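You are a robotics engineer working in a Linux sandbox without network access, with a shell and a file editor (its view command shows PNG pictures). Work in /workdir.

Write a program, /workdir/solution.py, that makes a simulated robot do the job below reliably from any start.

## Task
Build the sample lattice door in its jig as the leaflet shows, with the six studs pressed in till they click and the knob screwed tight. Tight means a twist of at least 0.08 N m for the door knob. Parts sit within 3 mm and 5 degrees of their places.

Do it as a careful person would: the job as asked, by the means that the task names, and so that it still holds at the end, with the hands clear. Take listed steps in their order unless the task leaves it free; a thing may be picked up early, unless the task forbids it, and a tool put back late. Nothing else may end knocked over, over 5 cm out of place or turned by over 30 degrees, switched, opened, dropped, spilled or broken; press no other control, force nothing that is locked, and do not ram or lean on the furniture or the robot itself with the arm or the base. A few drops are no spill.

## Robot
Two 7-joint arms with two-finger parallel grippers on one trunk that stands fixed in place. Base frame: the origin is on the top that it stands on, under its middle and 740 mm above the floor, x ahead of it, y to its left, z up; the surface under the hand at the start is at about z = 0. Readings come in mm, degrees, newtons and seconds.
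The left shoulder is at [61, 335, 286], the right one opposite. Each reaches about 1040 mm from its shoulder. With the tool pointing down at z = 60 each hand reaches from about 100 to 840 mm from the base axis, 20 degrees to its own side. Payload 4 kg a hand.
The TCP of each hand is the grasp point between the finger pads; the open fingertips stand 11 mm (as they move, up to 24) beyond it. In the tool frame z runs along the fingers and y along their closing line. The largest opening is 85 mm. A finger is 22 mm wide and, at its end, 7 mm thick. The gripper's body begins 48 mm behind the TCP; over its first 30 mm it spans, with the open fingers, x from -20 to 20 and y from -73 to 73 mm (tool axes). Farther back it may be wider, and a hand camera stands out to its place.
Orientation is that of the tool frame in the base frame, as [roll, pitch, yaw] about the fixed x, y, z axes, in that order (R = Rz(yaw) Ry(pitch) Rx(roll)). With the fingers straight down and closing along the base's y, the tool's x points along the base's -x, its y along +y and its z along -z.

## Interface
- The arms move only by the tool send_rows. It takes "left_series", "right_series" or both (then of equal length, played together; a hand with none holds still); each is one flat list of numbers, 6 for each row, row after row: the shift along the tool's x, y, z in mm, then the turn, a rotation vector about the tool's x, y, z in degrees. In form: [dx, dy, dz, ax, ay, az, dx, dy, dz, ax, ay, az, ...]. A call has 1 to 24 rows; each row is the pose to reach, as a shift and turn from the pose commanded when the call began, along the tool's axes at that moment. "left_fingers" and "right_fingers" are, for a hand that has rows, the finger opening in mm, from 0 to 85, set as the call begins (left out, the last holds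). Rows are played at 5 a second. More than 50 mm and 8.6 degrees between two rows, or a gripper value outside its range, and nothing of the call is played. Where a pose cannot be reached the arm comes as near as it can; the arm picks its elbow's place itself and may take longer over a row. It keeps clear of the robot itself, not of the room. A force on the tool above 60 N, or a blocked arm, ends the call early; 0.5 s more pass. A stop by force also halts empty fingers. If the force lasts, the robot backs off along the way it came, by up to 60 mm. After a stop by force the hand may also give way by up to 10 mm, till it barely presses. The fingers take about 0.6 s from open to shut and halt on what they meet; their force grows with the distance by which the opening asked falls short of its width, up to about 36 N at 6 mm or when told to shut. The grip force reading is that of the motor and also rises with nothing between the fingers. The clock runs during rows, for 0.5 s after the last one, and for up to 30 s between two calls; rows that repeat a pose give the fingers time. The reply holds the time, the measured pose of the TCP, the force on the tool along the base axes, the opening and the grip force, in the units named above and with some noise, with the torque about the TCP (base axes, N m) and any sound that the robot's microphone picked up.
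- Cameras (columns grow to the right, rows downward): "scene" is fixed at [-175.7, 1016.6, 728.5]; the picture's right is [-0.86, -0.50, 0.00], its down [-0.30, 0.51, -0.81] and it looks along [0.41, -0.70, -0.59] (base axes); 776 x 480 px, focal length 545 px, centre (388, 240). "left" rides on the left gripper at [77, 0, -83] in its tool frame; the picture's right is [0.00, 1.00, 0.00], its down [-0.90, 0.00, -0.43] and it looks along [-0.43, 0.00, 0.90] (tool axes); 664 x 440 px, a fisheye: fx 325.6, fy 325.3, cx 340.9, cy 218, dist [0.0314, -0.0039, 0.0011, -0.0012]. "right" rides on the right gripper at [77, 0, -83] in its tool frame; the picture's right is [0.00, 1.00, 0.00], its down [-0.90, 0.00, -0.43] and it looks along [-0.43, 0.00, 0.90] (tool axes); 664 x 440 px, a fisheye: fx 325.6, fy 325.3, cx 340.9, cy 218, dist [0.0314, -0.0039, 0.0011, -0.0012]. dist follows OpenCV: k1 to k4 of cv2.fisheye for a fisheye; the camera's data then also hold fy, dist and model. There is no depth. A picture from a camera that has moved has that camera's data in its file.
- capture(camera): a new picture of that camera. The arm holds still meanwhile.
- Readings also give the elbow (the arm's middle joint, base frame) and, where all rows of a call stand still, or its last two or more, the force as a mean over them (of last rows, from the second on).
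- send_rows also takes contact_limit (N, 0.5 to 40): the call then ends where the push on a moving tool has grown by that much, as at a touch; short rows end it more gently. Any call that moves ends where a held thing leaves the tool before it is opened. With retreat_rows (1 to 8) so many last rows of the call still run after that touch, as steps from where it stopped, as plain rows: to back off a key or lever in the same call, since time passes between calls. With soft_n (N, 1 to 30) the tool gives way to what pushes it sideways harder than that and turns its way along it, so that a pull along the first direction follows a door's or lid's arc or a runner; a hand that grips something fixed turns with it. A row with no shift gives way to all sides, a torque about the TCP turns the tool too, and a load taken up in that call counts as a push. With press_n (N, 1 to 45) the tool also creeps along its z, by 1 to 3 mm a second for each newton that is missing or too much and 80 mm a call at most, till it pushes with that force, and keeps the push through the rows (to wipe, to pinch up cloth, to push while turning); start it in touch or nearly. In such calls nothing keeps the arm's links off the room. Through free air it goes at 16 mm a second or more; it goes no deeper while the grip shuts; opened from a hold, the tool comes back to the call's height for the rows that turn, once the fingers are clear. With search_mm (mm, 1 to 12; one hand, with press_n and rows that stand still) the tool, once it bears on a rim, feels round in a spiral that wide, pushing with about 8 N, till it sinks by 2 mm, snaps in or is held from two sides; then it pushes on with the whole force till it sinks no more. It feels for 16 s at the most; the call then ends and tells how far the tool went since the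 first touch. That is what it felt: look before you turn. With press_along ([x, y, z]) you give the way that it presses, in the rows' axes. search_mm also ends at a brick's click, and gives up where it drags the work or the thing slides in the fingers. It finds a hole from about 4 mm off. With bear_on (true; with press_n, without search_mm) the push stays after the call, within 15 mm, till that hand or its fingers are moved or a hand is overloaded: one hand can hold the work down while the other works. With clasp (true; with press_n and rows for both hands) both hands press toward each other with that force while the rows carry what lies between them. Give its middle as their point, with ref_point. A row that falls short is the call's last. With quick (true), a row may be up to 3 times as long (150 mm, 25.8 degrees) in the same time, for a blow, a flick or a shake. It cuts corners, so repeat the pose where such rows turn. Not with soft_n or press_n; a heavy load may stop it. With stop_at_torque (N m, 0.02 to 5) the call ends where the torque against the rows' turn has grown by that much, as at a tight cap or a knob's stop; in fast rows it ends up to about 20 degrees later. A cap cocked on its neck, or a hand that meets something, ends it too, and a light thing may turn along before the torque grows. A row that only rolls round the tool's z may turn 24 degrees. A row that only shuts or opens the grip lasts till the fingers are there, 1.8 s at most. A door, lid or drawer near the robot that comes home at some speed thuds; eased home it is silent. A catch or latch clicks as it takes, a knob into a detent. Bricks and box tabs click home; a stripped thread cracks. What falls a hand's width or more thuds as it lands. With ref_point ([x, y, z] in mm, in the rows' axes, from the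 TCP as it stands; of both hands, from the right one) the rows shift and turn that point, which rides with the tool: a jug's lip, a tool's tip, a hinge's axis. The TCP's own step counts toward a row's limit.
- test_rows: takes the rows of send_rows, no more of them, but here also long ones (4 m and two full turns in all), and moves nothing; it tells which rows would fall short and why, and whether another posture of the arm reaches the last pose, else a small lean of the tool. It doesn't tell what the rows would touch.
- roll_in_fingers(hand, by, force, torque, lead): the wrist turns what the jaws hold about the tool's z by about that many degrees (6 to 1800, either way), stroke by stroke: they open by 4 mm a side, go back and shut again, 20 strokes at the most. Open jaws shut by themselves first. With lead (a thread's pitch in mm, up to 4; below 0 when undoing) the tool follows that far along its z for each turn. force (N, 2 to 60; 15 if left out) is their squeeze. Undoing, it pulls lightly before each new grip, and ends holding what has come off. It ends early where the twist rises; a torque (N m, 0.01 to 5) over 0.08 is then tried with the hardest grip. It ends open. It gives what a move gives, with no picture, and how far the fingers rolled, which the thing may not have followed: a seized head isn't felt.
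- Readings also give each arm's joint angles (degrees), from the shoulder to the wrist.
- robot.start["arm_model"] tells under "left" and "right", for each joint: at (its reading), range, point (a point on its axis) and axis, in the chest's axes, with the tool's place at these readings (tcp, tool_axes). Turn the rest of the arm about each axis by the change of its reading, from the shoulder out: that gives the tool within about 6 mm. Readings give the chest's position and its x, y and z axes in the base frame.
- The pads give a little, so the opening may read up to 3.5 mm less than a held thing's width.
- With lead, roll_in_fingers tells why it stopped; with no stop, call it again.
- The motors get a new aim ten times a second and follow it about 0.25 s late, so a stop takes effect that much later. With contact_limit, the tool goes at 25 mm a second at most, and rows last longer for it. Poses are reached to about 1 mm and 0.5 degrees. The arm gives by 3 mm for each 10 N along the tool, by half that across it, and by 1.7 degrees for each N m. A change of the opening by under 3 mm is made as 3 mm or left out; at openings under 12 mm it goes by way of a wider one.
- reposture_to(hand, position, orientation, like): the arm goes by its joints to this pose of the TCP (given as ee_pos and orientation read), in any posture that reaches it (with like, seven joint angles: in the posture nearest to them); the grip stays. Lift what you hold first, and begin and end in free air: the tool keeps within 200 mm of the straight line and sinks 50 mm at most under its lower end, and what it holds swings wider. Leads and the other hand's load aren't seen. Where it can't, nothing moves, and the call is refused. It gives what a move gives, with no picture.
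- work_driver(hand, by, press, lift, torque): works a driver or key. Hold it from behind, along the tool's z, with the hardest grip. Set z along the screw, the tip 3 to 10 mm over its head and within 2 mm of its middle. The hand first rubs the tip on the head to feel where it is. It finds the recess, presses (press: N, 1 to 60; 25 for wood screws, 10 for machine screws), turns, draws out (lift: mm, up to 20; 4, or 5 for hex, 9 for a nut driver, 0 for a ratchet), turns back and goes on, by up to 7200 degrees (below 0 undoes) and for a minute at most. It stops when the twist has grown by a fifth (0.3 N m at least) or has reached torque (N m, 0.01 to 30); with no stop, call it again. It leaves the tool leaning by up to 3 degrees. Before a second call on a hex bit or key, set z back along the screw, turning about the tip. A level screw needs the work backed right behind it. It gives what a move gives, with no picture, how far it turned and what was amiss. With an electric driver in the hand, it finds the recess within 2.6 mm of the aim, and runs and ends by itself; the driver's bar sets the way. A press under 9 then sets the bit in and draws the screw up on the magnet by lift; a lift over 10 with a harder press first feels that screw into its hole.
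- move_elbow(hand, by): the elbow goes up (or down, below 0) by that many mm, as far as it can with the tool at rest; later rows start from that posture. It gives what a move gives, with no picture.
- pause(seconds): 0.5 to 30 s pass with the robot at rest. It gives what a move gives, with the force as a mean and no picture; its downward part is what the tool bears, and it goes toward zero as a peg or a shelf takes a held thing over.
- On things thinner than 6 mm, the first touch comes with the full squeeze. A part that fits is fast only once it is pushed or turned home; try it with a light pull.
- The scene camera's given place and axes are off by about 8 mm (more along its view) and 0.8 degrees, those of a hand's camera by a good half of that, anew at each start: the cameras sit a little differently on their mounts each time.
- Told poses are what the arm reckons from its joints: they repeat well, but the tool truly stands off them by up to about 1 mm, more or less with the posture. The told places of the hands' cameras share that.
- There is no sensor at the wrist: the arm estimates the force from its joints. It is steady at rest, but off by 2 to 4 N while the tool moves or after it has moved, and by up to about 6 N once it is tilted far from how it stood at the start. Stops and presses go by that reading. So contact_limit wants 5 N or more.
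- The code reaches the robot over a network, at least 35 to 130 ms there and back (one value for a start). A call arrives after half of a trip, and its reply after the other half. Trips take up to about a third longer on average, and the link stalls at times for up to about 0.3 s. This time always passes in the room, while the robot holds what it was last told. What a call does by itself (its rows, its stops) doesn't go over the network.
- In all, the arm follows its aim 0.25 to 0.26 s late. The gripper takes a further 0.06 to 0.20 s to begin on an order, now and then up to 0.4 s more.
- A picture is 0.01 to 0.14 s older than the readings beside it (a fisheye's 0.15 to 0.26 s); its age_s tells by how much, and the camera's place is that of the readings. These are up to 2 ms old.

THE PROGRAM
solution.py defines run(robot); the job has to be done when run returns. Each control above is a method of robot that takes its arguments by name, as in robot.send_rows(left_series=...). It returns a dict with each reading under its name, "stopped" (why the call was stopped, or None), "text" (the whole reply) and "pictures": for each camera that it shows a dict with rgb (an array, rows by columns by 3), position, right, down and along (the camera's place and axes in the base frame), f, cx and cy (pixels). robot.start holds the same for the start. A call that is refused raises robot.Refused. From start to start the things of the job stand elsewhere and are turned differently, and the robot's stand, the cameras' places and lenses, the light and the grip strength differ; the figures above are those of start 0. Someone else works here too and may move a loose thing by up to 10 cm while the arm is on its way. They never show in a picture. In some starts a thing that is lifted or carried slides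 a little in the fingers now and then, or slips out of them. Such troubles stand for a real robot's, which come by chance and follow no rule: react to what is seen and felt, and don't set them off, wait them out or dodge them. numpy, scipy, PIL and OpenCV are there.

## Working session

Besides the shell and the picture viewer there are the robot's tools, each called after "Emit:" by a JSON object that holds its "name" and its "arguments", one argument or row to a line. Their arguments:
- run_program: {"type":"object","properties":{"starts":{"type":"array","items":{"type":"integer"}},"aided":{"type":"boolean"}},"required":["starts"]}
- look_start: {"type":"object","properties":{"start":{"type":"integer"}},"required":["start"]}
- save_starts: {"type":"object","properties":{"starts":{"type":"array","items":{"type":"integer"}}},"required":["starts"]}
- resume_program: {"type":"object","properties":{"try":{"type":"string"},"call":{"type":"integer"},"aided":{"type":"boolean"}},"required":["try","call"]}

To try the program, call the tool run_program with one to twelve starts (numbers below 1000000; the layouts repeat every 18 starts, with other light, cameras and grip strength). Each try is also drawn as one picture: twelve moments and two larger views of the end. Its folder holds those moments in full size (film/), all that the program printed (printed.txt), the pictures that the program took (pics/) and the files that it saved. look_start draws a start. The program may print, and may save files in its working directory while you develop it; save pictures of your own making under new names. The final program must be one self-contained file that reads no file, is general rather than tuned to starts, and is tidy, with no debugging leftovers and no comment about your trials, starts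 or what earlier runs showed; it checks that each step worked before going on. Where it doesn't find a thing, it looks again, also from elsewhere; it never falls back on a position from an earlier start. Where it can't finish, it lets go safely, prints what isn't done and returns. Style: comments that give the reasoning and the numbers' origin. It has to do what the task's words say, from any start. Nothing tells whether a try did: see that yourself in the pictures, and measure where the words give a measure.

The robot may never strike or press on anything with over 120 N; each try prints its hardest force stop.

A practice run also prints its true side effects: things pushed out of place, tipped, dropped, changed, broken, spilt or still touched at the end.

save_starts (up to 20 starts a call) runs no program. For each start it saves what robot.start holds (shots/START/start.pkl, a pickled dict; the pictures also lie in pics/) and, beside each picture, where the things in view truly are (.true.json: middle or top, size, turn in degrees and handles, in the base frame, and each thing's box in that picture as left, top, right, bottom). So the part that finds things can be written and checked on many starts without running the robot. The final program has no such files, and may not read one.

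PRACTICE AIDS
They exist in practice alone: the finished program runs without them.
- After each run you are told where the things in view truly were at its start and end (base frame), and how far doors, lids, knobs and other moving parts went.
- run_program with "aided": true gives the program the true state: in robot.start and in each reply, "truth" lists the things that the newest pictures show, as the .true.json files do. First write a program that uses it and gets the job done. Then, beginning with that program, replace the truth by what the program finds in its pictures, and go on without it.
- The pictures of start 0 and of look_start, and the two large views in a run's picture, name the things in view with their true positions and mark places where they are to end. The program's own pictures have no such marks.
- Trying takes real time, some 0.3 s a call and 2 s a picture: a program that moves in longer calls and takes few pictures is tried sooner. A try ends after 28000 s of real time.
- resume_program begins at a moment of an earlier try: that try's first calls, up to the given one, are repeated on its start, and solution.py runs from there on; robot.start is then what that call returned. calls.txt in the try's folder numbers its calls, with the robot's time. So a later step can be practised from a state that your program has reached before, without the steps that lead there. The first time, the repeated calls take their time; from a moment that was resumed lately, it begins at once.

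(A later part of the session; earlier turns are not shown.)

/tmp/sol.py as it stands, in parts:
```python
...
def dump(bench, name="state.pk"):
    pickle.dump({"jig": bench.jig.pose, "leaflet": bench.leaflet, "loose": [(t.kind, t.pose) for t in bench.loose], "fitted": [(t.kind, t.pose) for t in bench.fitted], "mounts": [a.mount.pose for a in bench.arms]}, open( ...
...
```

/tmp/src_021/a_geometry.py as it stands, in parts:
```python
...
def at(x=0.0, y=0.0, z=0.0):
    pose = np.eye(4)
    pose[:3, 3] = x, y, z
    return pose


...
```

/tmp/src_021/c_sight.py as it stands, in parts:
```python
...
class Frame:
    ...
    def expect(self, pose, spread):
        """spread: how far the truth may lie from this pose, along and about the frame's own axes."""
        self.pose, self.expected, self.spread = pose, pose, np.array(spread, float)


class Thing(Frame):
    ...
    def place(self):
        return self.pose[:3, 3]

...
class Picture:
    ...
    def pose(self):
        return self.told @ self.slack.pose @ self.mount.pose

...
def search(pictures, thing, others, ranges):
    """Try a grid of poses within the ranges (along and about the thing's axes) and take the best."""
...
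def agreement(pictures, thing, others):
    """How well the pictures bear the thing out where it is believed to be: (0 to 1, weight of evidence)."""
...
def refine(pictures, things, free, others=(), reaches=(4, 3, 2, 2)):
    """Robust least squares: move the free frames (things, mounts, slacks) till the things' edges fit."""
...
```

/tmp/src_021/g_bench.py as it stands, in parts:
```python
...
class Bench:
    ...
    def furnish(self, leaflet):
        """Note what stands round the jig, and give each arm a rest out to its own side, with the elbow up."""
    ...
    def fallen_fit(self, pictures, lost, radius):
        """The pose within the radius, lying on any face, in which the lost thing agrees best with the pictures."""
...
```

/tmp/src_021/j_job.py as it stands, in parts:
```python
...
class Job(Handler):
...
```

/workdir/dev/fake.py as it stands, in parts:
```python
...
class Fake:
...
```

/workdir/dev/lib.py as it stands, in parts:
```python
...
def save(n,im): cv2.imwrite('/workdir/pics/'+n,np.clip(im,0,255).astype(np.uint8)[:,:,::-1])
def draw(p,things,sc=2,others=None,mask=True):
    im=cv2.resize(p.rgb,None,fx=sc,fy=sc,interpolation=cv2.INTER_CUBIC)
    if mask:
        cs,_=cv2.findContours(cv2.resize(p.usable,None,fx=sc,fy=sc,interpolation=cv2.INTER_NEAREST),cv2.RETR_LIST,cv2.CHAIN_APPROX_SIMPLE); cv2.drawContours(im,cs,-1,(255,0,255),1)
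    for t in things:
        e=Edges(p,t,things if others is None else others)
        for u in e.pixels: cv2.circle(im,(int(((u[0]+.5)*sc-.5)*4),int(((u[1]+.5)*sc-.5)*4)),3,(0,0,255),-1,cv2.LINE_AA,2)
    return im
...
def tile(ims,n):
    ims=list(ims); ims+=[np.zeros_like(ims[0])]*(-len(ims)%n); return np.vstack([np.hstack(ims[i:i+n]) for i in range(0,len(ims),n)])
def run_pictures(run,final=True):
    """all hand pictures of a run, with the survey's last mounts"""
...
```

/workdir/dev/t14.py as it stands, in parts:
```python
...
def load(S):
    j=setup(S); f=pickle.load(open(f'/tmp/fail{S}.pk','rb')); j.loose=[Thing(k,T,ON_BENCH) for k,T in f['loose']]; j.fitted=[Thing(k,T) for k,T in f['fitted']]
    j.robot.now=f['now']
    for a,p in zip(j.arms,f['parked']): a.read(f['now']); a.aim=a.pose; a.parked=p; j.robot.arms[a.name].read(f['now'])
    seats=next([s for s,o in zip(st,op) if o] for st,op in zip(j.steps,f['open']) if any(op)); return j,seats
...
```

```bash
cd /workdir; for n in 0 2 5 12 16 17 3 7 14; do echo "=== $n"; awk '/PLAN knob/{f=1} f' runs/021_start$n/log.txt | grep -E "PLAN|TEST|DROPPED|found|inspected|MISHAP|HAND|lowered|rubbed|misfit" | cut -c1-150 | awk '!(/no arm can/||/inspected/)||c++<4'; done
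```

```text
=== 0
 397.1 PLAN knob left seat [ 287.9 -317.9    0.3] [ 0.   0.  39.6] 0.0
 402.9 inspected knob 0 [-0.1  0.1 -0.2  0.   0.   0.1] 0.76 inf
 420.1 TEST drop knob [270.4  61.5  74.6]
 421.3 MISHAP left the tool (test)
 421.3 DROPPED knob [270.5  61.4  74.6]
 482.9 found knob [369.9 179.9  12.6] 109.7 0.52 90
 517.2 misfit lock stile [-0.07, -0.09, -0.49, 0.97, 0.05, -0.01] 1.08 0.7
 517.2 misfit hinge stile [0.04, -0.04, -0.03, -0.71, 0.12, -0.04] 0.59 0.72
 521.5 inspected knob 90 [ 4.1 -1.   2.1 -5.3 -6.5 -2.3] 0.6 13.85
 521.5 MISHAP no arm can take a knob to its place
 527.1 inspected knob 90 [-0.4  0.2 -0.3 -0.5 -2.8 -0.3] 0.61 14.14
=== 2
 418.4 PLAN knob left seat [ 343.4 -269.8    0.2] [ 2.1  3.7 41.1] 5.0
 429.4 inspected knob 0 [-2.2  1.9 -0.2 -0.  -0.   0.1] 0.74 inf
 445.0 TEST drop knob [379.7 -38.5  69.3]
 446.0 MISHAP left the tool (test)
 446.0 DROPPED knob [379.7 -38.5  69.3]
 528.3 found long bar [404.5 -76.4   0. ] 78.2 0.52 0
 528.3 found long bar [447.3 -77.4   0.1] 72.9 0.52 0
 528.3 found knob [235.4 -65.7   2.6] -71.4 0.62 90
 528.3 PLAN knob left detour [235.4 -65.7   2.6] [ 4.3 -0.  30.1] 5.0
 583.6 inspected knob 90 [  3.2   3.6   1.7  10.1 -15.4   9.1] 0.69 2.59
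 597.4 inspected knob 90 [  2.9   1.9   1.1   5.2 -12.4   2.1] 0.6 32.59
 620.7 TEST drop knob [283.  117.3  89. ]
 621.7 MISHAP left the tool (test)
 621.7 DROPPED knob [283.  117.3  88.9]
 628.5 found knob [309.1  55.6  11.9] 70.1 0.44 90
 663.0 misfit lock stile [0.0, -0.14, -0.35, 0.13, 0.21, -0.02] 1.04 0.67
 663.0 misfit hinge stile [0.23, 0.24, -1.08, -0.49, -0.15, -0.05] 1.76 0.65
 663.0 PLAN knob left detour [309.1  55.6  11.9] [-8.4 -0.  30.9] 10.0
 678.9 inspected knob 90 [ 0.6 -0.3  1.2 -0.1 -0.6 -0.6] 0.66 4.92
 762.6 PLAN knob left seat [ 85.3 159.9   0. ] [10.   0.  28.7] 16.0
 784.5 MISHAP the fingers did not close on the knob as they should
 786.5 PLAN knob left ROLLED [ 81.4 156.1   0.1] [ 8.5  0.  48.2] 10.0
 796.7 MISHAP the fingers did not close on the knob as they should
 798.7 PLAN knob left ROLLED [ 80.8 156.2   0. ] [ 7.4 -4.3 48.2] 10.0
 831.8 lowered 13.04
 837.2 rubbed 6.24
 841.0 misfit knob [-0.09, 2.05, 0.16, -0.5, 0.04, 0.0] 2.32 0.05
 846.2 found knob [289.2 292.1  11.9] -87.3 0.59 90
 846.2 MISHAP the knob does not sit in its place
=== 5
 479.6 PLAN knob left seat [356.1 125.5  -0. ] [ 0.   0.  39.6] 0.0
 485.2 inspected knob 0 [ 0.4 -1.1  0.1 -0.  -0.   0. ] 0.73 inf
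 502.2 TEST drop knob [363.7 485.6  74.8]
 503.2 MISHAP left the tool (test)
 503.2 DROPPED knob [363.6 485.6  74.8]
 509.4 found knob [348.8 407.4  -0.3] 79.6 0.64 90
 533.3 misfit lock stile [-0.44, 0.08, 0.28, 0.8, -0.09, 0.08] 0.94 0.67
 533.3 misfit hinge stile [-0.06, 0.27, -0.34, 0.06, 0.21, 0.02] 1.02 0.65
 533.3 PLAN knob left seat [348.8 407.4  -0.3] [ 5.4  0.  28.9] 10.0
 540.1 inspected knob 90 [ 0.3 -0.1  0.3 -0.  -0.  -0.3] 0.75 10.45
 557.5 TEST drop knob [174.7 592.5  71.3]
 558.5 MISHAP left the tool (test)
 558.5 DROPPED knob [173.6 592.3  70.3]
 564.3 found knob [179.7 658.4  11.8] -95.5 0.54 90
 607.2 misfit lock stile [-0.11, -0.41, -0.71, 0.11, 0.14, 0.01] 1.23 0.64
 607.2 misfit hinge stile [-0.28, 0.62, -1.21, 0.12, 0.3, 0.07] 2.3 0.62
 620.9 inspected knob 90 [-0.   0.1 -0.5  0.1  0.  -1.3] 0.65 19.86
 620.9 MISHAP no arm can take a knob to its place
=== 12
 403.4 PLAN knob right seat [ 86.7 -33.2   0.2] [  8.7 -15.   40.2] 22.5
 407.3 inspected knob 0 [ 0.3 -1.1 -0.2 -0.  -0.  -0. ] 0.79 inf
 420.2 TEST drop knob [199.9  96.6  63.1]
 421.4 MISHAP left the tool (test)
 421.4 DROPPED knob [199.9  96.7  63.2]
 425.7 found knob [194.1  94.3   0.2] -149.8 0.67 0
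 452.2 misfit lock stile [-0.11, -0.02, -0.52, 0.62, 0.05, 0.01] 0.89 0.63
 452.2 misfit hinge stile [-0.18, 0.32, -1.21, -0.64, 0.4, 0.09] 2.68 0.63
 452.2 PLAN knob right seat [194.1  94.3   0.2] [ 0.   0.  39.6] 0.0
 458.4 inspected knob 0 [-0.8  0.7 -0.1 -0.   0.   0.1] 0.75 6.52
 474.7 TEST drop knob [256.3 195.7  68.4]
 475.7 MISHAP left the tool (test)
 475.7 DROPPED knob [256.4 195.6  68.2]
 515.8 found knob [131.9 264.1  -0.1] 66.7 0.59 90
 538.2 misfit lock stile [-0.26, 0.07, -0.52, 0.85, -0.01, 0.04] 0.95 0.64
 538.2 misfit hinge stile [-0.23, 0.37, -1.2, -0.46, 0.4, 0.09] 2.63 0.64
 542.6 inspected knob 90 [ 1.1 -0.2  0.1  0.  -0.  -3.8] 0.71 29.17
 542.6 MISHAP no arm can take a knob to its place
=== 16
 390.7 PLAN knob right seat [ 261.3 -496.1    0. ] [ 3.7 -2.1 41.1] 5.0
 396.7 inspected knob 0 [-1.7  0.6  0.1 -0.  -0.  -0.1] 0.74 inf
 413.6 TEST drop knob [ 354.7 -109.5   76.7]
 414.5 MISHAP left the tool (test)
 414.5 DROPPED knob [ 354.7 -109.4   76.7]
1271.3 MISHAP no knob is to be seen
1286.2 found knob [ 368.8 -134.7   12.2] -57.6 0.45 90
1318.3 inspected knob 90 [-0.9 -0.4 -0.9  0.3 -0.7  2.5] 0.56 9.89
1318.3 MISHAP no arm can take a knob to its place
1326.5 misfit lock stile [-0.17, -0.18, -0.32, 0.41, -0.02, 0.01] 0.68 0.65
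1326.5 misfit hinge stile [0.37, 0.02, 0.13, -0.49, 0.27, 0.05] 1.15 0.74
1331.1 inspected knob 90 [-0.2  0.5 -0.2 -0.2  0.   1.1] 0.55 8.45
=== 17
 488.1 PLAN knob right seat [  82.7 -587.6    0. ] [ 4.3 -0.  41.1] 5.0
 499.2 inspected knob 0 [ 1.2  1.   0.  -0.   0.   0.1] 0.76 inf
 516.7 TEST drop knob [ 279.2 -439.2   78.2]
 517.7 MISHAP left the tool (test)
 517.7 DROPPED knob [ 279.5 -438.9   78. ]
 557.9 found knob [ 306.8 -555.8   -0.1] -72.0 0.63 90
 557.9 PLAN knob right seat [ 306.8 -555.8   -0.1] [10.   0.  28.7] 16.0
 584.0 inspected knob 90 [ 1.1 -0.7  0.2  0.   0.  -4.2] 0.77 5.53
 590.7 inspected knob 90 [ 0.9 -0.5  0.1  0.   0.  -0.6] 0.74 47.96
 612.7 TEST drop knob [ 297.3 -200.2   96.7]
 613.7 MISHAP left the tool (test)
 613.7 DROPPED knob [ 297.3 -200.2   96.7]
 621.7 found knob [ 281.5 -173.6   14.7] 98.3 0.54 90
 678.8 misfit lock stile [0.1, 0.01, 0.02, 0.28, 0.2, -0.03] 0.72 0.71
 678.8 misfit hinge stile [0.09, 0.09, -0.21, -0.25, 0.12, 0.07] 0.74 0.68
 682.8 inspected knob 90 [-0.5  0.5  0.6  0.2  0.4 -1. ] 0.7 25.7
=== 3
 866.1 PLAN knob right seat [ 293.9 -553.6    0.2] [ 0.   4.3 41.1] 5.0
 874.8 inspected knob 0 [-0.1  1.2 -0.2  0.  -0.   0. ] 0.73 inf
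 897.0 TEST drop knob [228.6 -74.2  77.2]
 898.0 MISHAP left the tool (test)
 898.0 DROPPED knob [228.6 -74.3  77.2]
 903.1 found knob [159.6 -77.6   0. ] 6.2 0.68 90
 918.8 misfit lock stile [-0.13, -0.15, -0.4, 0.14, 0.11, 0.0] 0.79 0.69
 918.8 misfit hinge stile [0.41, 0.18, -0.31, 0.18, 0.18, 0.06] 1.06 0.69
 918.8 PLAN knob right seat [159.6 -77.6   0. ] [ 5.4  0.  28.9] 10.0
 929.0 inspected knob 90 [-0.9  0.5  0.1 -0.   0.  -1.4] 0.76 11.11
 944.1 TEST drop knob [208.1 -75.6  72.8]
 945.1 MISHAP left the tool (test)
 945.1 DROPPED knob [208.2 -75.6  72.8]
 952.3 found knob [163.2 -17.8   0. ] 33.4 0.66 90
 966.5 misfit lock stile [-0.15, -0.23, -0.45, 0.08, -0.06, 0.1] 0.87 0.69
 966.5 misfit hinge stile [0.07, -0.04, 0.08, -0.28, 0.11, -0.02] 0.5 0.74
 966.5 PLAN knob right seat [163.2 -17.8   0. ] [ 1.3  0.  28.1] 5.0
 972.3 inspected knob 90 [-0.   0.5  0.  -0.  -0.   0.6] 0.75 10.9
 993.4 lowered 6.74
 996.7 misfit knob [0.35, 0.28, 1.97, -0.47, 0.19, -0.01] 2.21 0.69
 996.7 TEST knob on pin
1001.8 misfit lock stile [0.14, -0.3, -0.47, 0.26, -0.04, 0.08] 0.94 0.67
1001.8 misfit hinge stile [-0.06, -0.02, 0.04, -0.3, 0.03, -0.02] 0.26 0.74
=== 7
 379.4 PLAN knob left seat [421.9 -81.    0. ] [-0.  -0.  39.6] 0.0
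 384.5 inspected knob 0 [-0.7  0.4  0.1 -0.  -0.   0. ] 0.75 inf
 398.2 TEST drop knob [302.9  88.9  73.8]
 399.2 MISHAP left the tool (test)
 399.2 DROPPED knob [302.9  88.8  73.9]
 413.3 found knob [300.9  39.9  16.2] -70.0 0.66 180
 467.5 misfit lock stile [0.02, 0.08, 0.21, 0.55, -0.06, 0.02] 0.54 0.72
 467.5 misfit hinge stile [0.02, 0.31, -0.24, 0.72, 0.01, -0.02] 0.54 0.69
 467.5 PLAN knob left ROLLED [300.9  39.9  16.2] [-0. -0. 46.] 0.0
 472.0 inspected knob 180 [-0.8  0.4  1.3  1.2  1.1  0. ] 0.73 2.17
 485.6 inspected knob 180 [-0.3  0.4  0.4  0.9  1.3  0. ] 0.75 11.38
 501.2 HAND-OVER [460.  -39.6 130. ] [ 0.   0.  39.6]
 547.2 PLAN knob right seat [485.2 -59.2   0. ] [ 0.   0.  39.6] 0.0
 550.8 inspected knob 0 [-2.6  0.1  0.1  0.  -0.   0.1] 0.74 12.31
 574.4 TEST drop knob [262.9 103.3  69.8]
 575.6 MISHAP left the tool (test)
 575.6 DROPPED knob [262.9 103.3  69.7]
 649.4 found knob [317.  186.1  12.8] 152.3 0.63 90
 702.0 misfit lock stile [0.01, 0.1, 0.05, 0.81, 0.09, 0.05] 0.7 0.68
 702.0 misfit hinge stile [-0.15, 0.31, -0.55, -0.06, 0.1, 0.04] 0.97 0.66
 702.0 PLAN knob right detour [317.  186.1  12.8] [ 4.3 -0.  30.1] 5.0
 760.3 PLAN knob right seat [125.  180.7   0. ] [ 1.3  0.  28.1] 5.0
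 785.3 lowered 6.13
 788.6 misfit knob [-0.32, 0.43, 1.79, -0.4, -0.02, 0.0] 2.01 0.66
 788.6 TEST knob on pin
 793.5 misfit lock stile [-0.36, -0.17, -0.66, 0.6, 0.11, 0.02] 1.25 0.67
 793.5 misfit hinge stile [0.07, 0.26, -0.65, 0.02, 0.21, 0.07] 1.38 0.68
=== 14
 385.8 PLAN knob left seat [ 223.7 -398.8    0.1] [ 3.7  2.1 41.1] 5.0
 390.2 inspected knob 0 [-1.1 -0.2 -0.   0.  -0.  -0. ] 0.76 inf
 404.1 TEST drop knob [ 243.8 -317.8   76.2]
 405.0 MISHAP left the tool (test)
 405.0 DROPPED knob [ 243.9 -317.9   76.4]
 416.2 found knob [ 209.3 -339.7   -0.1] 180.0 0.68 180
 416.2 PLAN knob left ROLLED [ 209.3 -339.7   -0.1] [-0.  0. 46.] 0.0
 430.5 inspected knob 0 [ 1.4  3.9  0.1 -0.   0.  -0. ] 0.72 0.21
 434.5 inspected knob 180 [-0.1  0.7  0.2  0.   0.   0. ] 0.75 19.08
 445.7 HAND-OVER [ 380.  -159.6  280. ] [-0.   0.  39.6]
 528.4 PLAN knob right seat [ 485.6 -139.1    0. ] [-0.   0.  39.6] 0.0
 531.6 inspected knob 0 [-0.8  0.4  0.1  0.  -0.  -0.1] 0.75 15.06
 546.0 TEST drop knob [363.3 -90.   74.2]
 547.1 MISHAP left the tool (test)
 547.1 DROPPED knob [363.3 -90.1  74.2]
 552.2 found knob [313.4 -37.2  11.2] -68.9 0.58 90
 586.0 misfit lock stile [-0.22, -0.05, -0.22, 0.26, 0.07, -0.01] 0.58 0.67
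 586.0 misfit hinge stile [0.14, -0.22, 0.3, -0.61, 0.02, -0.08] 0.6 0.73
 586.0 PLAN knob right seat [313.4 -37.2  11.2] [ 5.4  0.  28.9] 10.0
 649.8 lowered 8.39
 655.1 rubbed 3.89
 658.8 misfit knob [-0.62, 0.22, 1.22, 0.71, -0.42, 0.0] 1.68 0.75
 658.8 TEST knob on pin
 673.2 misfit lock stile [-0.33, -0.03, -0.18, 0.42, 0.04, -0.0] 0.58 0.68
 673.2 misfit hinge stile [0.3, 0.23, -0.02, 0.68, 0.19, -0.01] 0.84 0.7
```

```bash
cd /workdir; for d in runs/01[2-9]_start* runs/02*_start*; do [ -f $d/log.txt ] && awk -v d=${d#runs/} '/PLAN/{p=$0} /TEST drop/{t=1} /DROPPED/{ if(!t) print d, substr(p,1,70), "|", $0; t=0}' $d/log.txt; done | cut -c1-170; ls -d runs/01[2-9]_start* runs/020_start* | wc -l; cat runs/01[2-9]_start*/log.txt runs/020*/log.txt | grep -c PLAN
```

```text
014_start7  869.0 PLAN knob left seat [422.9 -77.8   0.4] [-0.   0.  39.6] 0.0 |  922.9 DROPPED knob [247.9 126.1  78.4]
018_start0  956.7 PLAN head rail left seat [305.4 360.3   0.1] [ 4.2  0.  37.9] 5 |  970.3 DROPPED head rail [342.8 307.3  54.8]
018_start0 2411.2 PLAN short bar right seat [164.9  60.6   0. ] [-41.   -0.   27. | 2422.5 DROPPED short bar [162.8  59.3  54. ]
018_start0 2429.2 PLAN short bar right seat [162.   58.4   0.1] [ 4.3 -0.  29. ]  | 2450.9 DROPPED short bar [178.8 -47.   54.7]
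018_start13  339.9 PLAN lock stile left seat [475.  119.8   0.3] [ 4.2 -0.  33.9]  |  359.5 DROPPED lock stile [373.1 156.6  55.9]
018_start16  376.2 PLAN head rail right seat [306.3 258.8  -0. ] [-0.  -0.  36.4]  |  387.5 DROPPED head rail [306.9 259.5  51.7]
018_start16  568.5 PLAN stud left detour [539.4 277.8   0.1] [ 4.  -0.  26.3] 0.0 |  600.1 DROPPED stud [484.7 259.7  15.8]
018_start5  660.8 PLAN stud left seat [224.7 920.8   0. ] [13.1  0.  28.5] 18.0 |  671.4 DROPPED stud [227.6 918.2  55.5]
018_start5  937.8 PLAN panel left seat [222.6 109.8   0. ] [ 4.2 -0.  35.8] 5.0 |  960.7 DROPPED panel [413.6 337.2  55.3]
018_start5  984.7 PLAN panel left seat [402.5 292.1   0.3] [ 0.   0.  34.2] 0.0 | 1007.6 DROPPED panel [403.4 293.3  55.2]
018_start5 1170.2 PLAN short bar left seat [ -9.9 532.   -0. ] [ 8.5 -0.  29.7] 1 | 1194.5 DROPPED short bar [ 81.1 594.8  55.1]
018_start9  300.4 PLAN head rail left seat [225.6 399.2  -0.2] [ 8.3 -0.  38.7] 1 |  315.2 DROPPED head rail [305.8 289.   55. ]
018_start9 1874.4 PLAN short bar right seat [434.7 169.5   0. ] [-41.   -0.   27. | 1884.8 DROPPED short bar [434.1 168.4  52.1]
019_start14  246.2 PLAN long bar left ROLLED [606.7 220.8   0.1] [-21.   -0.9  27. |  378.3 DROPPED head rail [284.9 160.4  35.5]
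020_start20 1203.7 PLAN knob right seat [ 343.  -269.9    0. ] [-0.   4.3 41.1] 5. | 1219.3 DROPPED knob [ 341.  -270.4   27.5]
020_start30  124.1 PLAN hinge stile left seat [483.6 441.4   0.6] [-0.  -0.  32.4] |  179.1 DROPPED hinge stile [409.8 236.9  55. ]
020_start30  959.0 PLAN hinge stile right seat [484.7  99.3   0. ] [ 0.   0.  32.4 |  969.6 DROPPED hinge stile [482.5 101.   28.5]
020_start35  539.5 PLAN stud left seat [603.8 163.5  -0. ] [13.1  0.  28.5] 18.0 |  552.7 DROPPED stud [604.1 162.6  27.5]
020_start35 1059.3 PLAN long bar right seat [ 388.4 -460.4    0.2] [-8.5 -0.  29.7 | 1073.6 DROPPED long bar [ 388.6 -458.9   27.3]
021_start3  161.1 PLAN lock stile right seat [ 485.5 -267.     0.1] [ 0.   0.  32 |  205.3 DROPPED lock stile [ 485.2 -266.6   26.9]
021_start3  332.9 PLAN lock stile right ROLLED [ 112.1 -135.1   -0.2] [16.5  1.3  |  384.1 DROPPED lock stile [ 112.5 -134.2   28.2]
021_start5  140.9 PLAN hinge stile left ROLLED [266.3 641.1  16.6] [ 0.   0.8 29. |  229.6 DROPPED hinge stile [ 24.9 200.4  16. ]
64
829
```

```bash
cd /workdir; grep -vE "^ *[0-9.]+ +\. |picture|aligned|proposal" runs/021_start9/log.txt | awk '/PLAN/{f=1} f' | grep -v " fits " | cut -c1-160 | head -60; cat dev/t44.py
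```

```text
 108.2 PLAN lock stile right seat [427.4 -72.    0.1] [ 0.   0.  32.4] 0.0
 140.2 inspected lock stile 0 [ 0.3 -0.7 -0.3 -0.2  0.2  0.1] 0.68 16.16
 149.8 gripped 0.65 [-1.3  0.8 -0.6  0.1 -0.   0.2]
 162.6 TEST drop lock stile [290.4  -8.5  54.6]
 163.8 MISHAP left the tool (test)
 163.8 DROPPED lock stile [290.4  -8.6  54.6]
 871.7 PLAN hinge stile left seat [540.5 593.8  -0.3] [ 0.   0.  32.4] 0.0
 906.7 inspected hinge stile 0 [ 0.4 -1.1  0.1 -0.3  0.1 -0.1] 0.64 14.32
 918.9 gripped 0.65 [-0.9  0.1 -0.  -0.1  0.3  0.3]
 926.0 TEST drop hinge stile [265.2 216.7  54. ]
 927.0 MISHAP left the tool (test)
 927.0 DROPPED hinge stile [265.6 216.7  54.2]
 933.7 found hinge stile [268.3 217.2  17.4] -89.7 0.58 0
 933.7 PLAN hinge stile left seat [268.3 217.2  17.4] [ 4.2  0.  33.9] 5.0
 967.1 inspected hinge stile 0 [-0.3  0.4  0.3 -0.2  1.   0.1] 0.63 18.16
 981.0 gripped 0.66 [-0.6  0.1  0.8 -0.  -0.5 -0.1]
 984.3 in hand [0.06, 0.0, 0.25, -0.04, -0.13, -0.01] 0.64 -0.03
 986.2 in hand [0.72, 0.1, 0.2, 0.11, -3.19, -0.15] 0.65 21.03
 987.7 in hand [0.73, 0.1, 0.31, 0.13, -3.26, -0.15] 0.65 -0.08
 991.0 lowered -0.44
1000.2 touched -0.48 0
1007.4 touched -0.48 0
1283.6 MISHAP no lock stile is to be seen
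from lib import *
run=sys.argv[1]; P=run_pictures(run); n=len(sys.argv[2:])
save('p.png',tile([P[int(n)-1]().rgb for n in sys.argv[2:]],2 if n<5 else 3))
```

```bash
cd /workdir; awk '/TEST drop lock/{f=1} f' runs/021_start9/log.txt | grep -E "picture|fits" | head -24 | cut -c1-150;  awk '/TEST drop knob/{f=1} f' runs/021_start16/log.txt | grep -E "picture|fits" | head -24 | cut -c1-150
```

```text
 168.2   picture 19 right
 188.4   picture 20 right
 188.4    fits [('lock', 0, -23, 0.31), ('lock', 0, -25, 0.31)]
 188.4    fits [('lock', 0, -24, 0.27), ('lock', 0, -35, 0.26)]
 188.4    fits [('lock', 0, -52, 0.24), ('lock', 0, -52, 0.25)]
 188.4    fits [('lock', 0, -57, 0.23), ('lock', 0, -75, 0.21)]
 188.4    fits [('lock', 0, -70, 0.24), ('lock', 0, -81, 0.24)]
 188.4    fits [('lock', 0, -52, 0.13), ('lock', 0, -59, 0.16)]
 188.4    fits [('lock', 0, -81, 0.22), ('lock', 0, -81, 0.23)]
 188.4    fits [('lock', 0, -58, 0.28), ('lock', 0, -65, 0.26)]
 188.4    fits [('lock', -142, 28, 0.4), ('lock', -90, 1, 0.34), ('lock', 132, -31, 0.3), ('lock', -142, -40, 0.3)]
 188.4    fits [('lock', -142, 43, 0.48), ('lock', -90, -10, 0.26), ('lock', -142, -19, 0.37), ('lock', 0, -25, 0.26)]
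 188.4    fits [('lock', -142, -15, 0.2), ('lock', -90, -31, 0.23), ('lock', 132, -34, 0.29), ('lock', -142, -40, 0.28)]
 188.4    fits [('lock', -142, 1, 0.42), ('lock', -90, -12, 0.28), ('lock', 90, -13, 0.35), ('lock', 0, -25, 0.26)]
 188.4    fits [('lock', 90, -40, 0.24), ('lock', 90, -96, 0.2)]
 188.4    fits [('lock', 90, -53, 0.19), ('lock', 90, -109, 0.21)]
 188.4    fits [('lock', 90, -54, 0.15), ('lock', 90, -78, 0.25)]
 188.4    fits [('lock', 90, -44, 0.15), ('lock', 90, -76, 0.21)]
 188.4    fits [('lock', 90, -29, 0.23), ('lock', 90, -93, 0.21)]
 188.4    fits [('lock', 90, -15, 0.24), ('lock', 90, -70, 0.23)]
 188.4    fits [('lock', 90, -41, 0.17), ('lock', 90, -92, 0.25)]
 188.4    fits [('lock', 90, -39, 0.2), ('lock', 90, -89, 0.2)]
 188.4    fits [('lock', 132, -7, 0.28), ('lock', -142, -13, 0.25), ('lock', 90, -17, 0.24), ('lock', -90, -26, 0.21)]
 188.4    fits [('lock', -142, -17, 0.27), ('lock', 0, -24, 0.27), ('lock', 132, -26, 0.3), ('lock', -142, -27, 0.41)]
 418.2   picture 34 right
 420.1   picture 35 right
 420.1    fits [('knob', 0, -8, 0.33)]
 420.1    fits [('knob', 0, -5, 0.36)]
 420.1    fits [('knob', 0, -8, 0.33)]
 420.1    fits [('knob', 0, -5, 0.36)]
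 420.1    fits [('knob', 0, -5, 0.36)]
 420.1    fits [('knob', 0, -4, 0.37)]
 420.1    fits [('knob', 0, -5, 0.36)]
 420.1    fits [('knob', 0, -4, 0.37)]
 420.1    fits [('knob', 90, 22, 0.54), ('knob', 90, 12, 0.47), ('knob', 90, 11, 0.47), ('knob', 180, -5, 0.37)]
 420.1    fits [('knob', 90, 22, 0.54), ('knob', 90, 12, 0.47), ('knob', 90, 11, 0.47), ('knob', 180, -5, 0.37)]
 420.1    fits [('knob', 90, 22, 0.54), ('knob', 90, 9, 0.46), ('knob', 90, 3, 0.43), ('knob', 180, -5, 0.38)]
 420.1    fits [('knob', 90, 17, 0.49), ('knob', 90, 10, 0.47), ('knob', 90, 2, 0.47), ('knob', 0, -3, 0.38)]
 420.1    fits [('knob', 90, 10, 0.47), ('knob', 90, 5, 0.44), ('knob', 90, 1, 0.46), ('knob', 90, -7, 0.36)]
 420.1    fits [('knob', 90, 22, 0.54), ('knob', 90, 12, 0.48), ('knob', 90, -11, 0.32), ('knob', 90, -14, 0.25)]
 420.1    fits [('knob', 90, 15, 0.49), ('knob', 90, 8, 0.46), ('knob', 90, -2, 0.42), ('knob', 90, -7, 0.35)]
 420.1    fits [('knob', 90, 18, 0.5), ('knob', 90, 10, 0.47), ('knob', 90, -8, 0.37), ('knob', 90, -11, 0.32)]
 420.1    fits [('knob', 90, 22, 0.54), ('knob', 90, 12, 0.47), ('knob', 90, 10, 0.47), ('knob', 90, -7, 0.35)]
 420.1    fits [('knob', 90, 15, 0.49), ('knob', 90, 9, 0.46), ('knob', 90, 1, 0.46), ('knob', 90, -7, 0.35)]
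 420.1    fits [('knob', 90, 16, 0.5), ('knob', 90, 4, 0.44), ('knob', 90, -8, 0.37), ('knob', 90, -11, 0.32)]
 420.1    fits [('knob', 90, 25, 0.55), ('knob', 90, 11, 0.47), ('knob', 90, -2, 0.42), ('knob', 90, -7, 0.36)]
 420.1    fits [('knob', 90, 16, 0.49), ('knob', 90, 9, 0.46), ('knob', 0, 0, 0.4), ('knob', 90, -1, 0.42)]
 420.1    fits [('knob', 90, 10, 0.46), ('knob', 90, -2, 0.42), ('knob', 90, -2, 0.41), ('knob', 0, -3, 0.37)]
```

```bash
cd /workdir/dev; cat > t57.py <<'E'
from lib import *
ims=[]
for a in sys.argv[1:]:
    run,ns=a.split(':'); P=run_pictures(run); ims+=[P[int(n)-1]().rgb for n in ns.split(',')]
save('p.png',tile(ims,2 if len(ims)<5 else 3))
E
python3 t57.py 021_start9:19,20 021_start16:34,35; awk '/TEST drop knob/{f=1} f' ../runs/021_start16/log.txt | grep -E "picture|found|proposal" | head -40 | cut -c1-100 | tr '\n' ';'
```

```text
 418.2   picture 34 right; 420.1   picture 35 right; 452.0   picture 36 right; 454.5   picture 37 right; 486.5   picture 38 right; 486.5    proposal knob 0.6 [328.7 285.7] 0.23; 486.5    proposal knob 0.5 [267.4 284.2] 0.21; 486.5    proposal knob 0.48 [308.2 286.1] 0.27; 500.5   picture 39 right; 500.5    proposal knob 0.6 [328.7 285.7] 0.23; 500.5    proposal knob 0.59 [396.3 284.5] 0.18; 500.5    proposal knob 0.5 [267.4 284.2] 0.21; 515.8   picture 40 right; 515.8    proposal knob 0.45 [301.3 281.4] 0.2; 526.2   picture 41 right; 526.2    proposal knob 0.43 [292.8 281.4] 0.2; 526.2    proposal knob 0.42 [257.3 341.8] 0.18; 526.2    proposal knob 0.41 [540.4 511.3] 0.22; 542.7   picture 42 right; 542.7    proposal knob 0.43 [292.8 281.4] 0.2; 542.7    proposal knob 0.42 [257.3 341.8] 0.18; 542.7    proposal knob 0.41 [540.4 511.3] 0.22; 559.2   picture 43 right; 559.2    proposal knob 0.43 [292.8 281.4] 0.2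; 559.2    proposal knob 0.42 [257.3 341.8] 0.18; 559.2    proposal knob 0.41 [540.4 511.3] 0.22; 575.8   picture 44 right; 575.8    proposal knob 0.48 [522.5 526.3] 0.18; 588.8   picture 45 right; 588.8    proposal knob 0.48 [522.5 526.3] 0.18; 602.6   picture 46 right; 602.6    proposal knob 0.48 [522.5 526.3] 0.18; 638.7   picture 47 right; 638.7    proposal knob 0.48 [522.5 526.3] 0.18; 677.3   picture 48 right; 677.3    proposal knob 0.48 [522.5 526.3] 0.18; 699.1   picture 49 right; 699.1    proposal knob 0.48 [522.5 526.3] 0.18; 720.3   picture 50 right; 720.3    proposal knob 0.48 [522.5 526.3] 0.18;
```

View /workdir/pics/p.png

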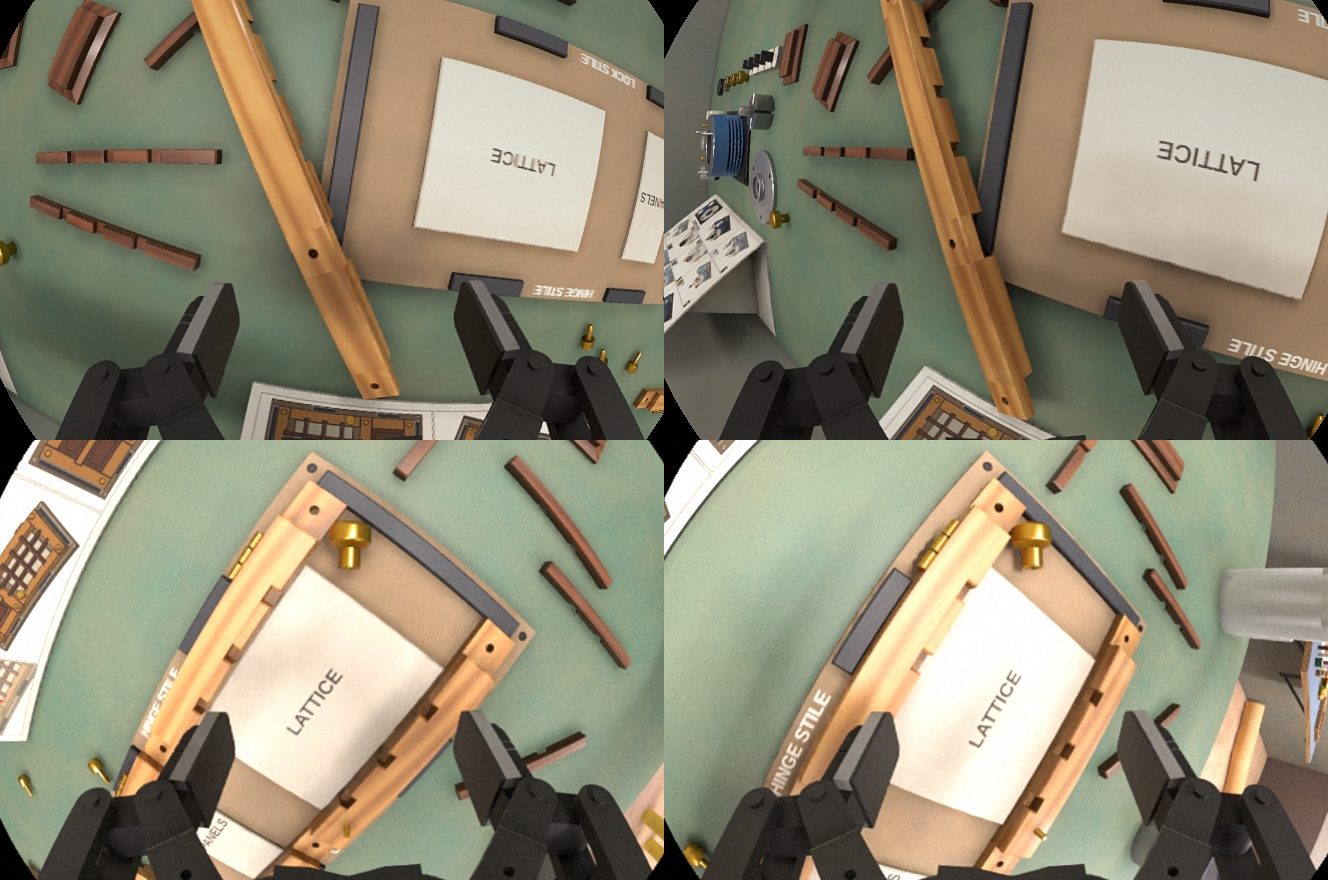

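```bash
cd /workdir/dev; cat t50.py t51.py | head -70; cat fake.py | head -50; awk '/628.5 found/{f=1} f' ../runs/021_start2/log.txt | grep -vE "aligned|proposal" | awk '$1>675 && $1<850' | grep -E "picture|PLAN|MISH|insp|fits|hand| w (1|2|0|3)" | cut -c1-130 | head -70
```

```text
# reproduce the stud by the leaflet
from fake import *
sol.trace=lambda *a:None; sol.trace_move=sol.dump=lambda *a:None
st=pickle.load(open('../runs/020_start31/state.pk','rb')); r=Fake(13); j=Job(r)
j.jig=Thing('jig',st['jig']); j.furnish(st['leaflet']); j.loose=[Thing(k,T,ON_BENCH) for k,T in st['loose'] if 'stile' not in k and 'rail' not in k and k!='stud']
for a in j.arms: r.reposture_to(a.name,0,0,a.rest); a.read(r.now); a.aim=a.pose; a.parked=True
for seats in j.steps[:2]:
    for s in seats: s.thing=Thing(s.kind,j.door@s.pose); j.fitted.append(s.thing)
stud=Thing('stud',flat(562.5,460.4,-29.3),ON_BENCH); j.loose.append(stud); j.due=j.steps[2]
for i in range(6):
  base=list(j.fitted); j.fitted+= [Thing('stud',j.door@s.pose@inverse(STUD_AXIS)) for s in j.due if s is not j.due[i]]
  t=time.time(); p=j.choose(j.steps[2][i:i+1],[stud]); print(i,(j.door@j.due[i].pose)[:3,3],p and (p.grasp.width,p.goal[:3,3]),time.time()-t); j.fitted=base
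# how a fallen knob lies
from lib import *
sol.trace=lambda *a:None
P=run_pictures('020_start20'); ims=[]
for ns,pose in (((109,110,111),flat(345.6,-254.4,71.9)),((120,121,122,123),flat(170,260.5,-32.2))):
    ps=[P[n-1]() for n in ns]
    for p in ps: p.slack.expect(at(),(1,1,1,.2,.2,.2))
    best=None
    for tilt in (0,-10,-20,-30):
        t=Thing('knob',pose@at(z=12)@ry(tilt)@at(z=-12),(5,5,3,0,15,10),90); search(ps,t,(),(4,4,0,0,0,10)); refine(ps,[t],[t],(),(4,3,2,2,2))
        print(tilt,step_between(pose,t.pose),agreement(ps,t,()))
        if best is None or agreement(ps,t,())[1]>agreement(ps,best,())[1]: best=t
    for p in ps:
        ims.append(crop(p,best,28,6))
save('p.png',tile(ims,4))
# kinematic stand-in for the robot (no pictures, no contacts)
from lib import *
class Fake:
    def __init__(s,start):
        s.start=pickle.load(open(f'/workdir/shots/{start}/start.pkl','rb')); s.now=dict(s.start); s.arms={h:Arm(s,h) for h in HANDS}; s.rows=0; s.calls=0; s.worst=99
    def put(s,h,T,q):
        s.now[h+'_ee_pos']=list(T[:3,3]); s.now[h+'_orientation']=list(Rotation.from_matrix(T[:3,:3]).as_euler('xyz',degrees=True)); s.now[h+'_joint angles']=list(q); s.arms[h].read(s.now)
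    def send_rows(s,**k):
        h='left' if 'left_series' in k else 'right'; a=s.arms[h]; V=np.reshape(k[h+'_series'],(-1,6)); P=[stepped(a.pose,v) for v in V]
        for x,y in zip([a.pose]+P,P):
            d=step_between(x,y); assert length(d[:3])<50 and (length(d[3:])<8.6 or length(d[3:5])<.1),d
        lim=a.limits; a.limits=lim*0+(-999,999); Q=a.follow(a.joints,P); a.limits=lim; assert Q,'lost'
        s.worst=min(s.worst,min(np.minimum(q-lim[:,0],lim[:,1]-q).min() for q in Q))
        if h+'_fingers' in k: s.now[h+'_grip_width']=k[h+'_fingers']
        s.put(h,P[-1],Q[-1]); s.rows+=len(P); s.calls+=1; s.now['clock']+=len(P)*.2+.6; return dict(s.now)
    def reposture_to(s,hand,position,orientation,like):
        s.put(hand,s.arms[hand].chain(np.array(like))[0],np.array(like,float)); s.now['clock']+=3; s.calls+=1; s.reps=getattr(s,'reps',0)+1; return dict(s.now)
 678.9   picture 45 left
 678.9    fits [('knob', 90, 23, 0.66), ('knob', 0, 18, 0.66), ('knob', 90, 11, 0.54), ('knob', 90, 11, 0.59)]
 678.9 inspected knob 90 [ 0.6 -0.3  1.2 -0.1 -0.6 -0.6] 0.66 4.92
 687.0   picture 46 left
 687.0    fits [('knob', 90, 40, 0.62), ('knob', 0, 8, 0.46), ('knob', 90, 2, 0.43), ('knob', 180, -5, 0.39)]
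 687.0 inspected knob 90 [ 0.1 -0.3  1.3 -0.4 -0.4  1.7] 0.62 32.18
 745.5   . l [308.7  75.9  63.7] d [-1.8 -0.1  0.2] 0.2 F [-2.1  0.8  0.5] w 36.3 {'left_fi': 36.0} [ -3  41 -20 136 -82  27  -2] 
 746.5   . l [308.8  75.8  63.9] d [-1.7 -0.2  0.4] 0.3 F [-2.1  0.8  0.6] w 36.3  [ -3  41 -20 136 -82  27  -2] 
 747.4   . l [310.4  75.5  64. ] d [-0.1 -0.5  0.5] 0.4 F [-2.7  1.   1. ] w 36.3  [ -3  41 -20 135 -81  28  -3] 
 749.2   . l [311.3  72.5  42. ] d [-0.4 -0.2  0.2] 0.4 F [-2.9  0.8  0.5] w 36.3 {'contact': 7} [ -3  46 -20 135 -88  26   6] 
 750.4   . l [311.3  72.5  42.1] d [-0.4 -0.2  0.3] 0.4 F [-3.   0.8  0.8] w 23.9 {'left_fi': 0.0} [ -3  46 -20 135 -88  26   6] 
 751.7   . l [312.   72.4  85.9] d [ 0.3 -0.3  0.4] 0.4 F [-1.8  0.1 -2. ] w 23.9  [ -2  36 -19 134 -74  30 -12] 
 755.9   . l [ 95.2 151.3  85.3] d [0.7 0.6 0.6] 0.4 F [ 0.2 -2.5 -2.2] w 23.9  [ 49  34 -18 127  -2  50 -20] 
 757.1   . l [ 94.7 150.6  47.6] d [ 0.2 -0.1  0.9] 0.3 F [-0.2 -2.4 -2.1] w 23.9  [ 50  40 -17 128  -1  43 -20] 
 759.1   . l [ 94.7 150.5  32.8] d [ 0.2 -0.2  4.1] 0.3 F [ 1.  -2.3 -1.8] w 23.9 {'contact': 5} [ 51  42 -16 128   0  41 -20] ["s
 760.0   . l [ 94.6 150.5  32.8] d [-0.1  0.   0. ] 0.0 F [ 0.7 -2.  -2.1] w 32.8 {'left_fi': 32.0} [ 51  42 -16 128   0  41 -20] 
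 761.4   . l [ 94.6 150.6  49.1] d [-0.1  0.1  0.3] 0.0 F [ 0.4 -2.1 -2.5] w 32.8  [ 50  40 -17 128  -1  44 -20] 
 762.6 PLAN knob left seat [ 85.3 159.9   0. ] [10.   0.  28.7] 16.0
 763.9   picture 47 left
 763.9    fits [('knob', 90, 16, 0.66), ('knob', 180, 12, 0.55), ('knob', 90, 6, 0.52), ('knob', 90, 4, 0.47)]
 763.9 inspected knob 90 [ 3.  -5.4  0.   0.   0.   0.3] 0.66 3.76
 773.9   picture 48 left
 773.9    fits [('knob', 180, 40, 0.63), ('knob', 90, 33, 0.65), ('knob', 90, 14, 0.51), ('knob', 90, 8, 0.46)]
 773.9 inspected knob 180 [-0.1 -5.4  0.1  0.   0.  -0.6] 0.63 7.55
 780.4   . l [ 90.7 146.7  70.3] d [0.1 0.  0.2] 0.3 F [-0.4 -2.  -2.5] w 24.4 {'left_fi': 24.0} [ 51  36 -17 127  -2  48 -21] 
 782.2   . l [ 90.6 146.6  47.8] d [-0.1 -0.1 -0.3] 0.4 F [ 0.8 -1.5 -1.1] w 24.4 {'contact': 7} [ 52  40 -16 128  -1  44 -21] 
 783.3   . l [ 91.  146.2  48.7] d [ 0.3 -0.5  0.6] 0.3 F [ 1.  -2.9  0.8] w 0.0 {'left_fi': 0.0} [ 52  40 -17 128  -1  44 -21] 
 784.5   . l [ 90.9 146.5  47.6] d [ 0.2 -0.2 -0.5] 0.3 F [ 0.7 -1.9 -1.8] w 23.9 {'left_fi': 24.0} [ 52  40 -16 128  -1  44 -21] 
 784.5 MISHAP the fingers did not close on the knob as they should
 786.5   . l [ 90.9 146.2 104.6] d [ 0.2 -0.5  0.4] 0.3 F [ 1.9 -0.8 -2.1] w 23.9  [ 50  31 -19 126  -3  54 -21] 
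 786.5 PLAN knob left ROLLED [ 81.4 156.1   0.1] [ 8.5  0.  48.2] 10.0
 788.1   picture 49 left
 788.1    fits [('knob', 180, 23, 0.71), ('knob', 90, 10, 0.58), ('knob', 90, 0, 0.43), ('knob', 0, -1, 0.39)]
 788.1 inspected knob 180 [-0.5 -0.4 -0.1 -0.  -0.  -0.2] 0.71 13.3
 792.6   . l [ 87.1 149.9  70.4] d [ 0.3 -0.2  0.2] 0.4 F [-0.4 -1.2 -2.5] w 23.9 {'left_fi': 24.0} [ 55  28 -18 136   0  35 -26] 
 794.4   . l [ 86.6 149.8  48.2] d [-0.2 -0.3 -0. ] 0.4 F [-0.3 -1.1 -1.5] w 23.9 {'contact': 7} [ 56  32 -16 138   1  30 -26] 
 795.5   . l [ 86.8 149.6  48.7] d [ 0.  -0.5  0.5] 0.3 F [ 0.2 -1.3  0.5] w 0.0 {'left_fi': 0.0} [ 56  32 -16 137   1  30 -26] 
 796.7   . l [ 86.9 149.6  47.7] d [ 0.1 -0.5 -0.5] 0.4 F [-0.3 -1.  -0.8] w 23.9 {'left_fi': 24.0} [ 56  32 -16 138   1  30 -26] 
 796.7 MISHAP the fingers did not close on the knob as they should
 798.7   . l [ 86.7 149.6 104.3] d [-0.1 -0.5 -0.2] 0.3 F [ 0.9 -1.2 -1.1] w 23.9  [ 53  22 -19 135  -2  43 -25] 
 798.7 PLAN knob left ROLLED [ 80.8 156.2   0. ] [ 7.4 -4.3 48.2] 10.0
 807.2   picture 50 left
 807.2    fits [('knob', 90, 24, 0.72), ('knob', 0, 1, 0.42), ('knob', 180, 1, 0.47), ('knob', 90, -5, 0.38)]
 807.2 inspected knob 90 [ 2.9  1.4  0.  -0.   0.   4.9] 0.72 23.35
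 817.7   . l [ 87.5 151.8  50.6] d [-0.4  0.2 -0.3] 0.5 F [-0.4 -1.  -1.9] w 35.9 {'left_fi': 36.0} [ 54  32 -16 138  -1  29 -27] 
 819.5   . l [ 87.6 151.5  29. ] d [-0.3 -0.1  0.1] 0.5 F [ 0.1 -1.8 -1.5] w 35.9 {'contact': 7} [ 55  36 -15 139   0  24 -28] 
 820.7   . l [ 87.7 151.4  28.9] d [-0.2 -0.2  0. ] 0.4 F [-0.6 -2.  -1.6] w 24.4 {'left_fi': 0.0} [ 54  36 -16 139   0  24 -27] 
 822.2   . l [ 87.7 150.8  82.7] d [-0.2 -0.8 -0.2] 0.5 F [ 0.1 -1.2 -1.9] w 24.4  [ 51  26 -19 137  -3  37 -26] 
 826.6   . l [258.6 237.1  88. ] d [ 0.5  0.2 -0.2] 0.2 F [-3.3 -1.6 -0.9] w 24.4  [-58  63 -59 127  14  46 111] 
 826.6   picture 51 left
 826.6 in hand [0.56, -0.49, -0.23, 0.12, 0.02, -0.0] 0.58 1.99
 828.6   . l [257.8 237.   75.5] d [ 0.2 -0.7 -0.3] 0.4 F [-2.1 -0.1 -0.7] w 24.4  [-58  64 -57 127  16  45 111] 
 828.6   picture 52 left
 828.6 in hand [0.52, -0.37, -0.17, 0.09, 0.06, -0.01] 0.56 1.8
 830.5   . l [257.2 237.9  75.4] d [-0.3 -0.4 -0.7] 0.5 F [-1.8 -0.5 -0.9] w 24.4  [-58  64 -57 127  16  45 111] 
 831.8   . l [257.6 237.9  73. ] d [ 0.1 -0.4 14.9] 0.5 F [-1.6 -0.8  0. ] w 24.4 {'contact': 6} [-58  65 -57 127  16  45 111] ["s
 837.2   . l [258.8 239.9  66.2] d [ 1.2  2.  -6.8] 0.4 F [2.1 3.7 3.5] w 24.4 {'press_n': 6.0} [-57  65 -56 126  17  45 111] 
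 838.5   . l [258.5 239.9  66.2] d [-0.3  0.   0. ] 0.0 F [-0.7 -0.9  0. ] w 34.0 {'left_fi': 34.0} [-57  65 -56 126  17  45 111] 
 839.9   . l [257.9 238.3  81.8] d [-0.9 -1.6 -0.4] 0.0 F [-1.3 -1.4 -0.9] w 34.0  [-58  64 -58 127  15  46 111] 
 841.0   picture 53 left
 844.1   picture 54 left
 846.2   picture 55 left
 846.2    fits [('knob', 0, 13, 0.49)]
 846.2    fits [('knob', 0, 13, 0.49)]
 846.2    fits [('knob', 0, 13, 0.49)]
 846.2    fits [('knob', 0, 13, 0.49)]
 846.2    fits [('knob', 0, 12, 0.49)]
 846.2    fits [('knob', 0, 12, 0.49)]
 846.2    fits [('knob', 0, 12, 0.49)]
 846.2    fits [('knob', 0, 12, 0.49)]
```

```bash
cd /workdir/dev; cat > t58.py <<'E'
from lib import *
from fake import Fake
sol.trace=lambda *a:None
run='021_start9'
P=run_pictures(run); st=pickle.load(open(f'../runs/{run}/state.pk','rb')); j=Job(Fake(0)); j.jig=Thing('jig',st['jig']); j.furnish(st['leaflet'])
j.loose=[Thing(k,T) for k,T in st['loose'] if not('stile' in k and T[1,3]<100)]
pics=[P[n-1]() for n in (19,20)]; lost=Thing('lock stile',at(290.4,-8.6,54.6)); lost.handled=True; t=time.time()
d=lambda th:'%4d %s %s'%(th.roll,th.place.round(1),Rotation.from_matrix(th.pose[:3,:3]).as_euler('xyz',degrees=True).round(1))
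th,q=j.fallen_fit(pics,lost,80); print(d(th),q,agreement(pics,th,j.things),time.time()-t)
pickle.dump((th.pose,th.roll),open('/tmp/th.pk','wb'))
f=Thing(th.kind,th.pose,(5,5,6,15,3,10),th.roll)
for i in range(3):
    t=time.time()
    mid=search(pics,f,j.things,(3,4,6,20,3,1)); f.expect(f.pose,f.spread); refine(pics,[f],[f],j.things,(4,3,2,2)); print(d(f),agreement(pics,f,j.things),time.time()-t)
save('p.png',tile([draw(p,[x],1,j.things,False) for x in (th,f) for p in pics],2))
E
python3 t58.py
```

```text
-142 [317.6 -33.1   3.8] [ -22.5   -0.1 -149.5] 0.48380324334970404 (0.48380324334970404, np.float64(46.18635675039762)) 250.1012408733368
-142 [317.  -33.5   3.7] [ -22.4   -0.2 -149.5] (0.48876173544681584, np.float64(46.232802953654144)) 0.5289173126220703
-142 [316.  -34.    3.7] [ -22.4   -0.1 -149.5] (0.48971590240010965, np.float64(46.473058627524445)) 0.5545763969421387
-142 [315.8 -34.2   3.7] [ -22.4   -0.1 -149.5] (0.4886676094810437, np.float64(46.72351028911352)) 0.5315792560577393
```

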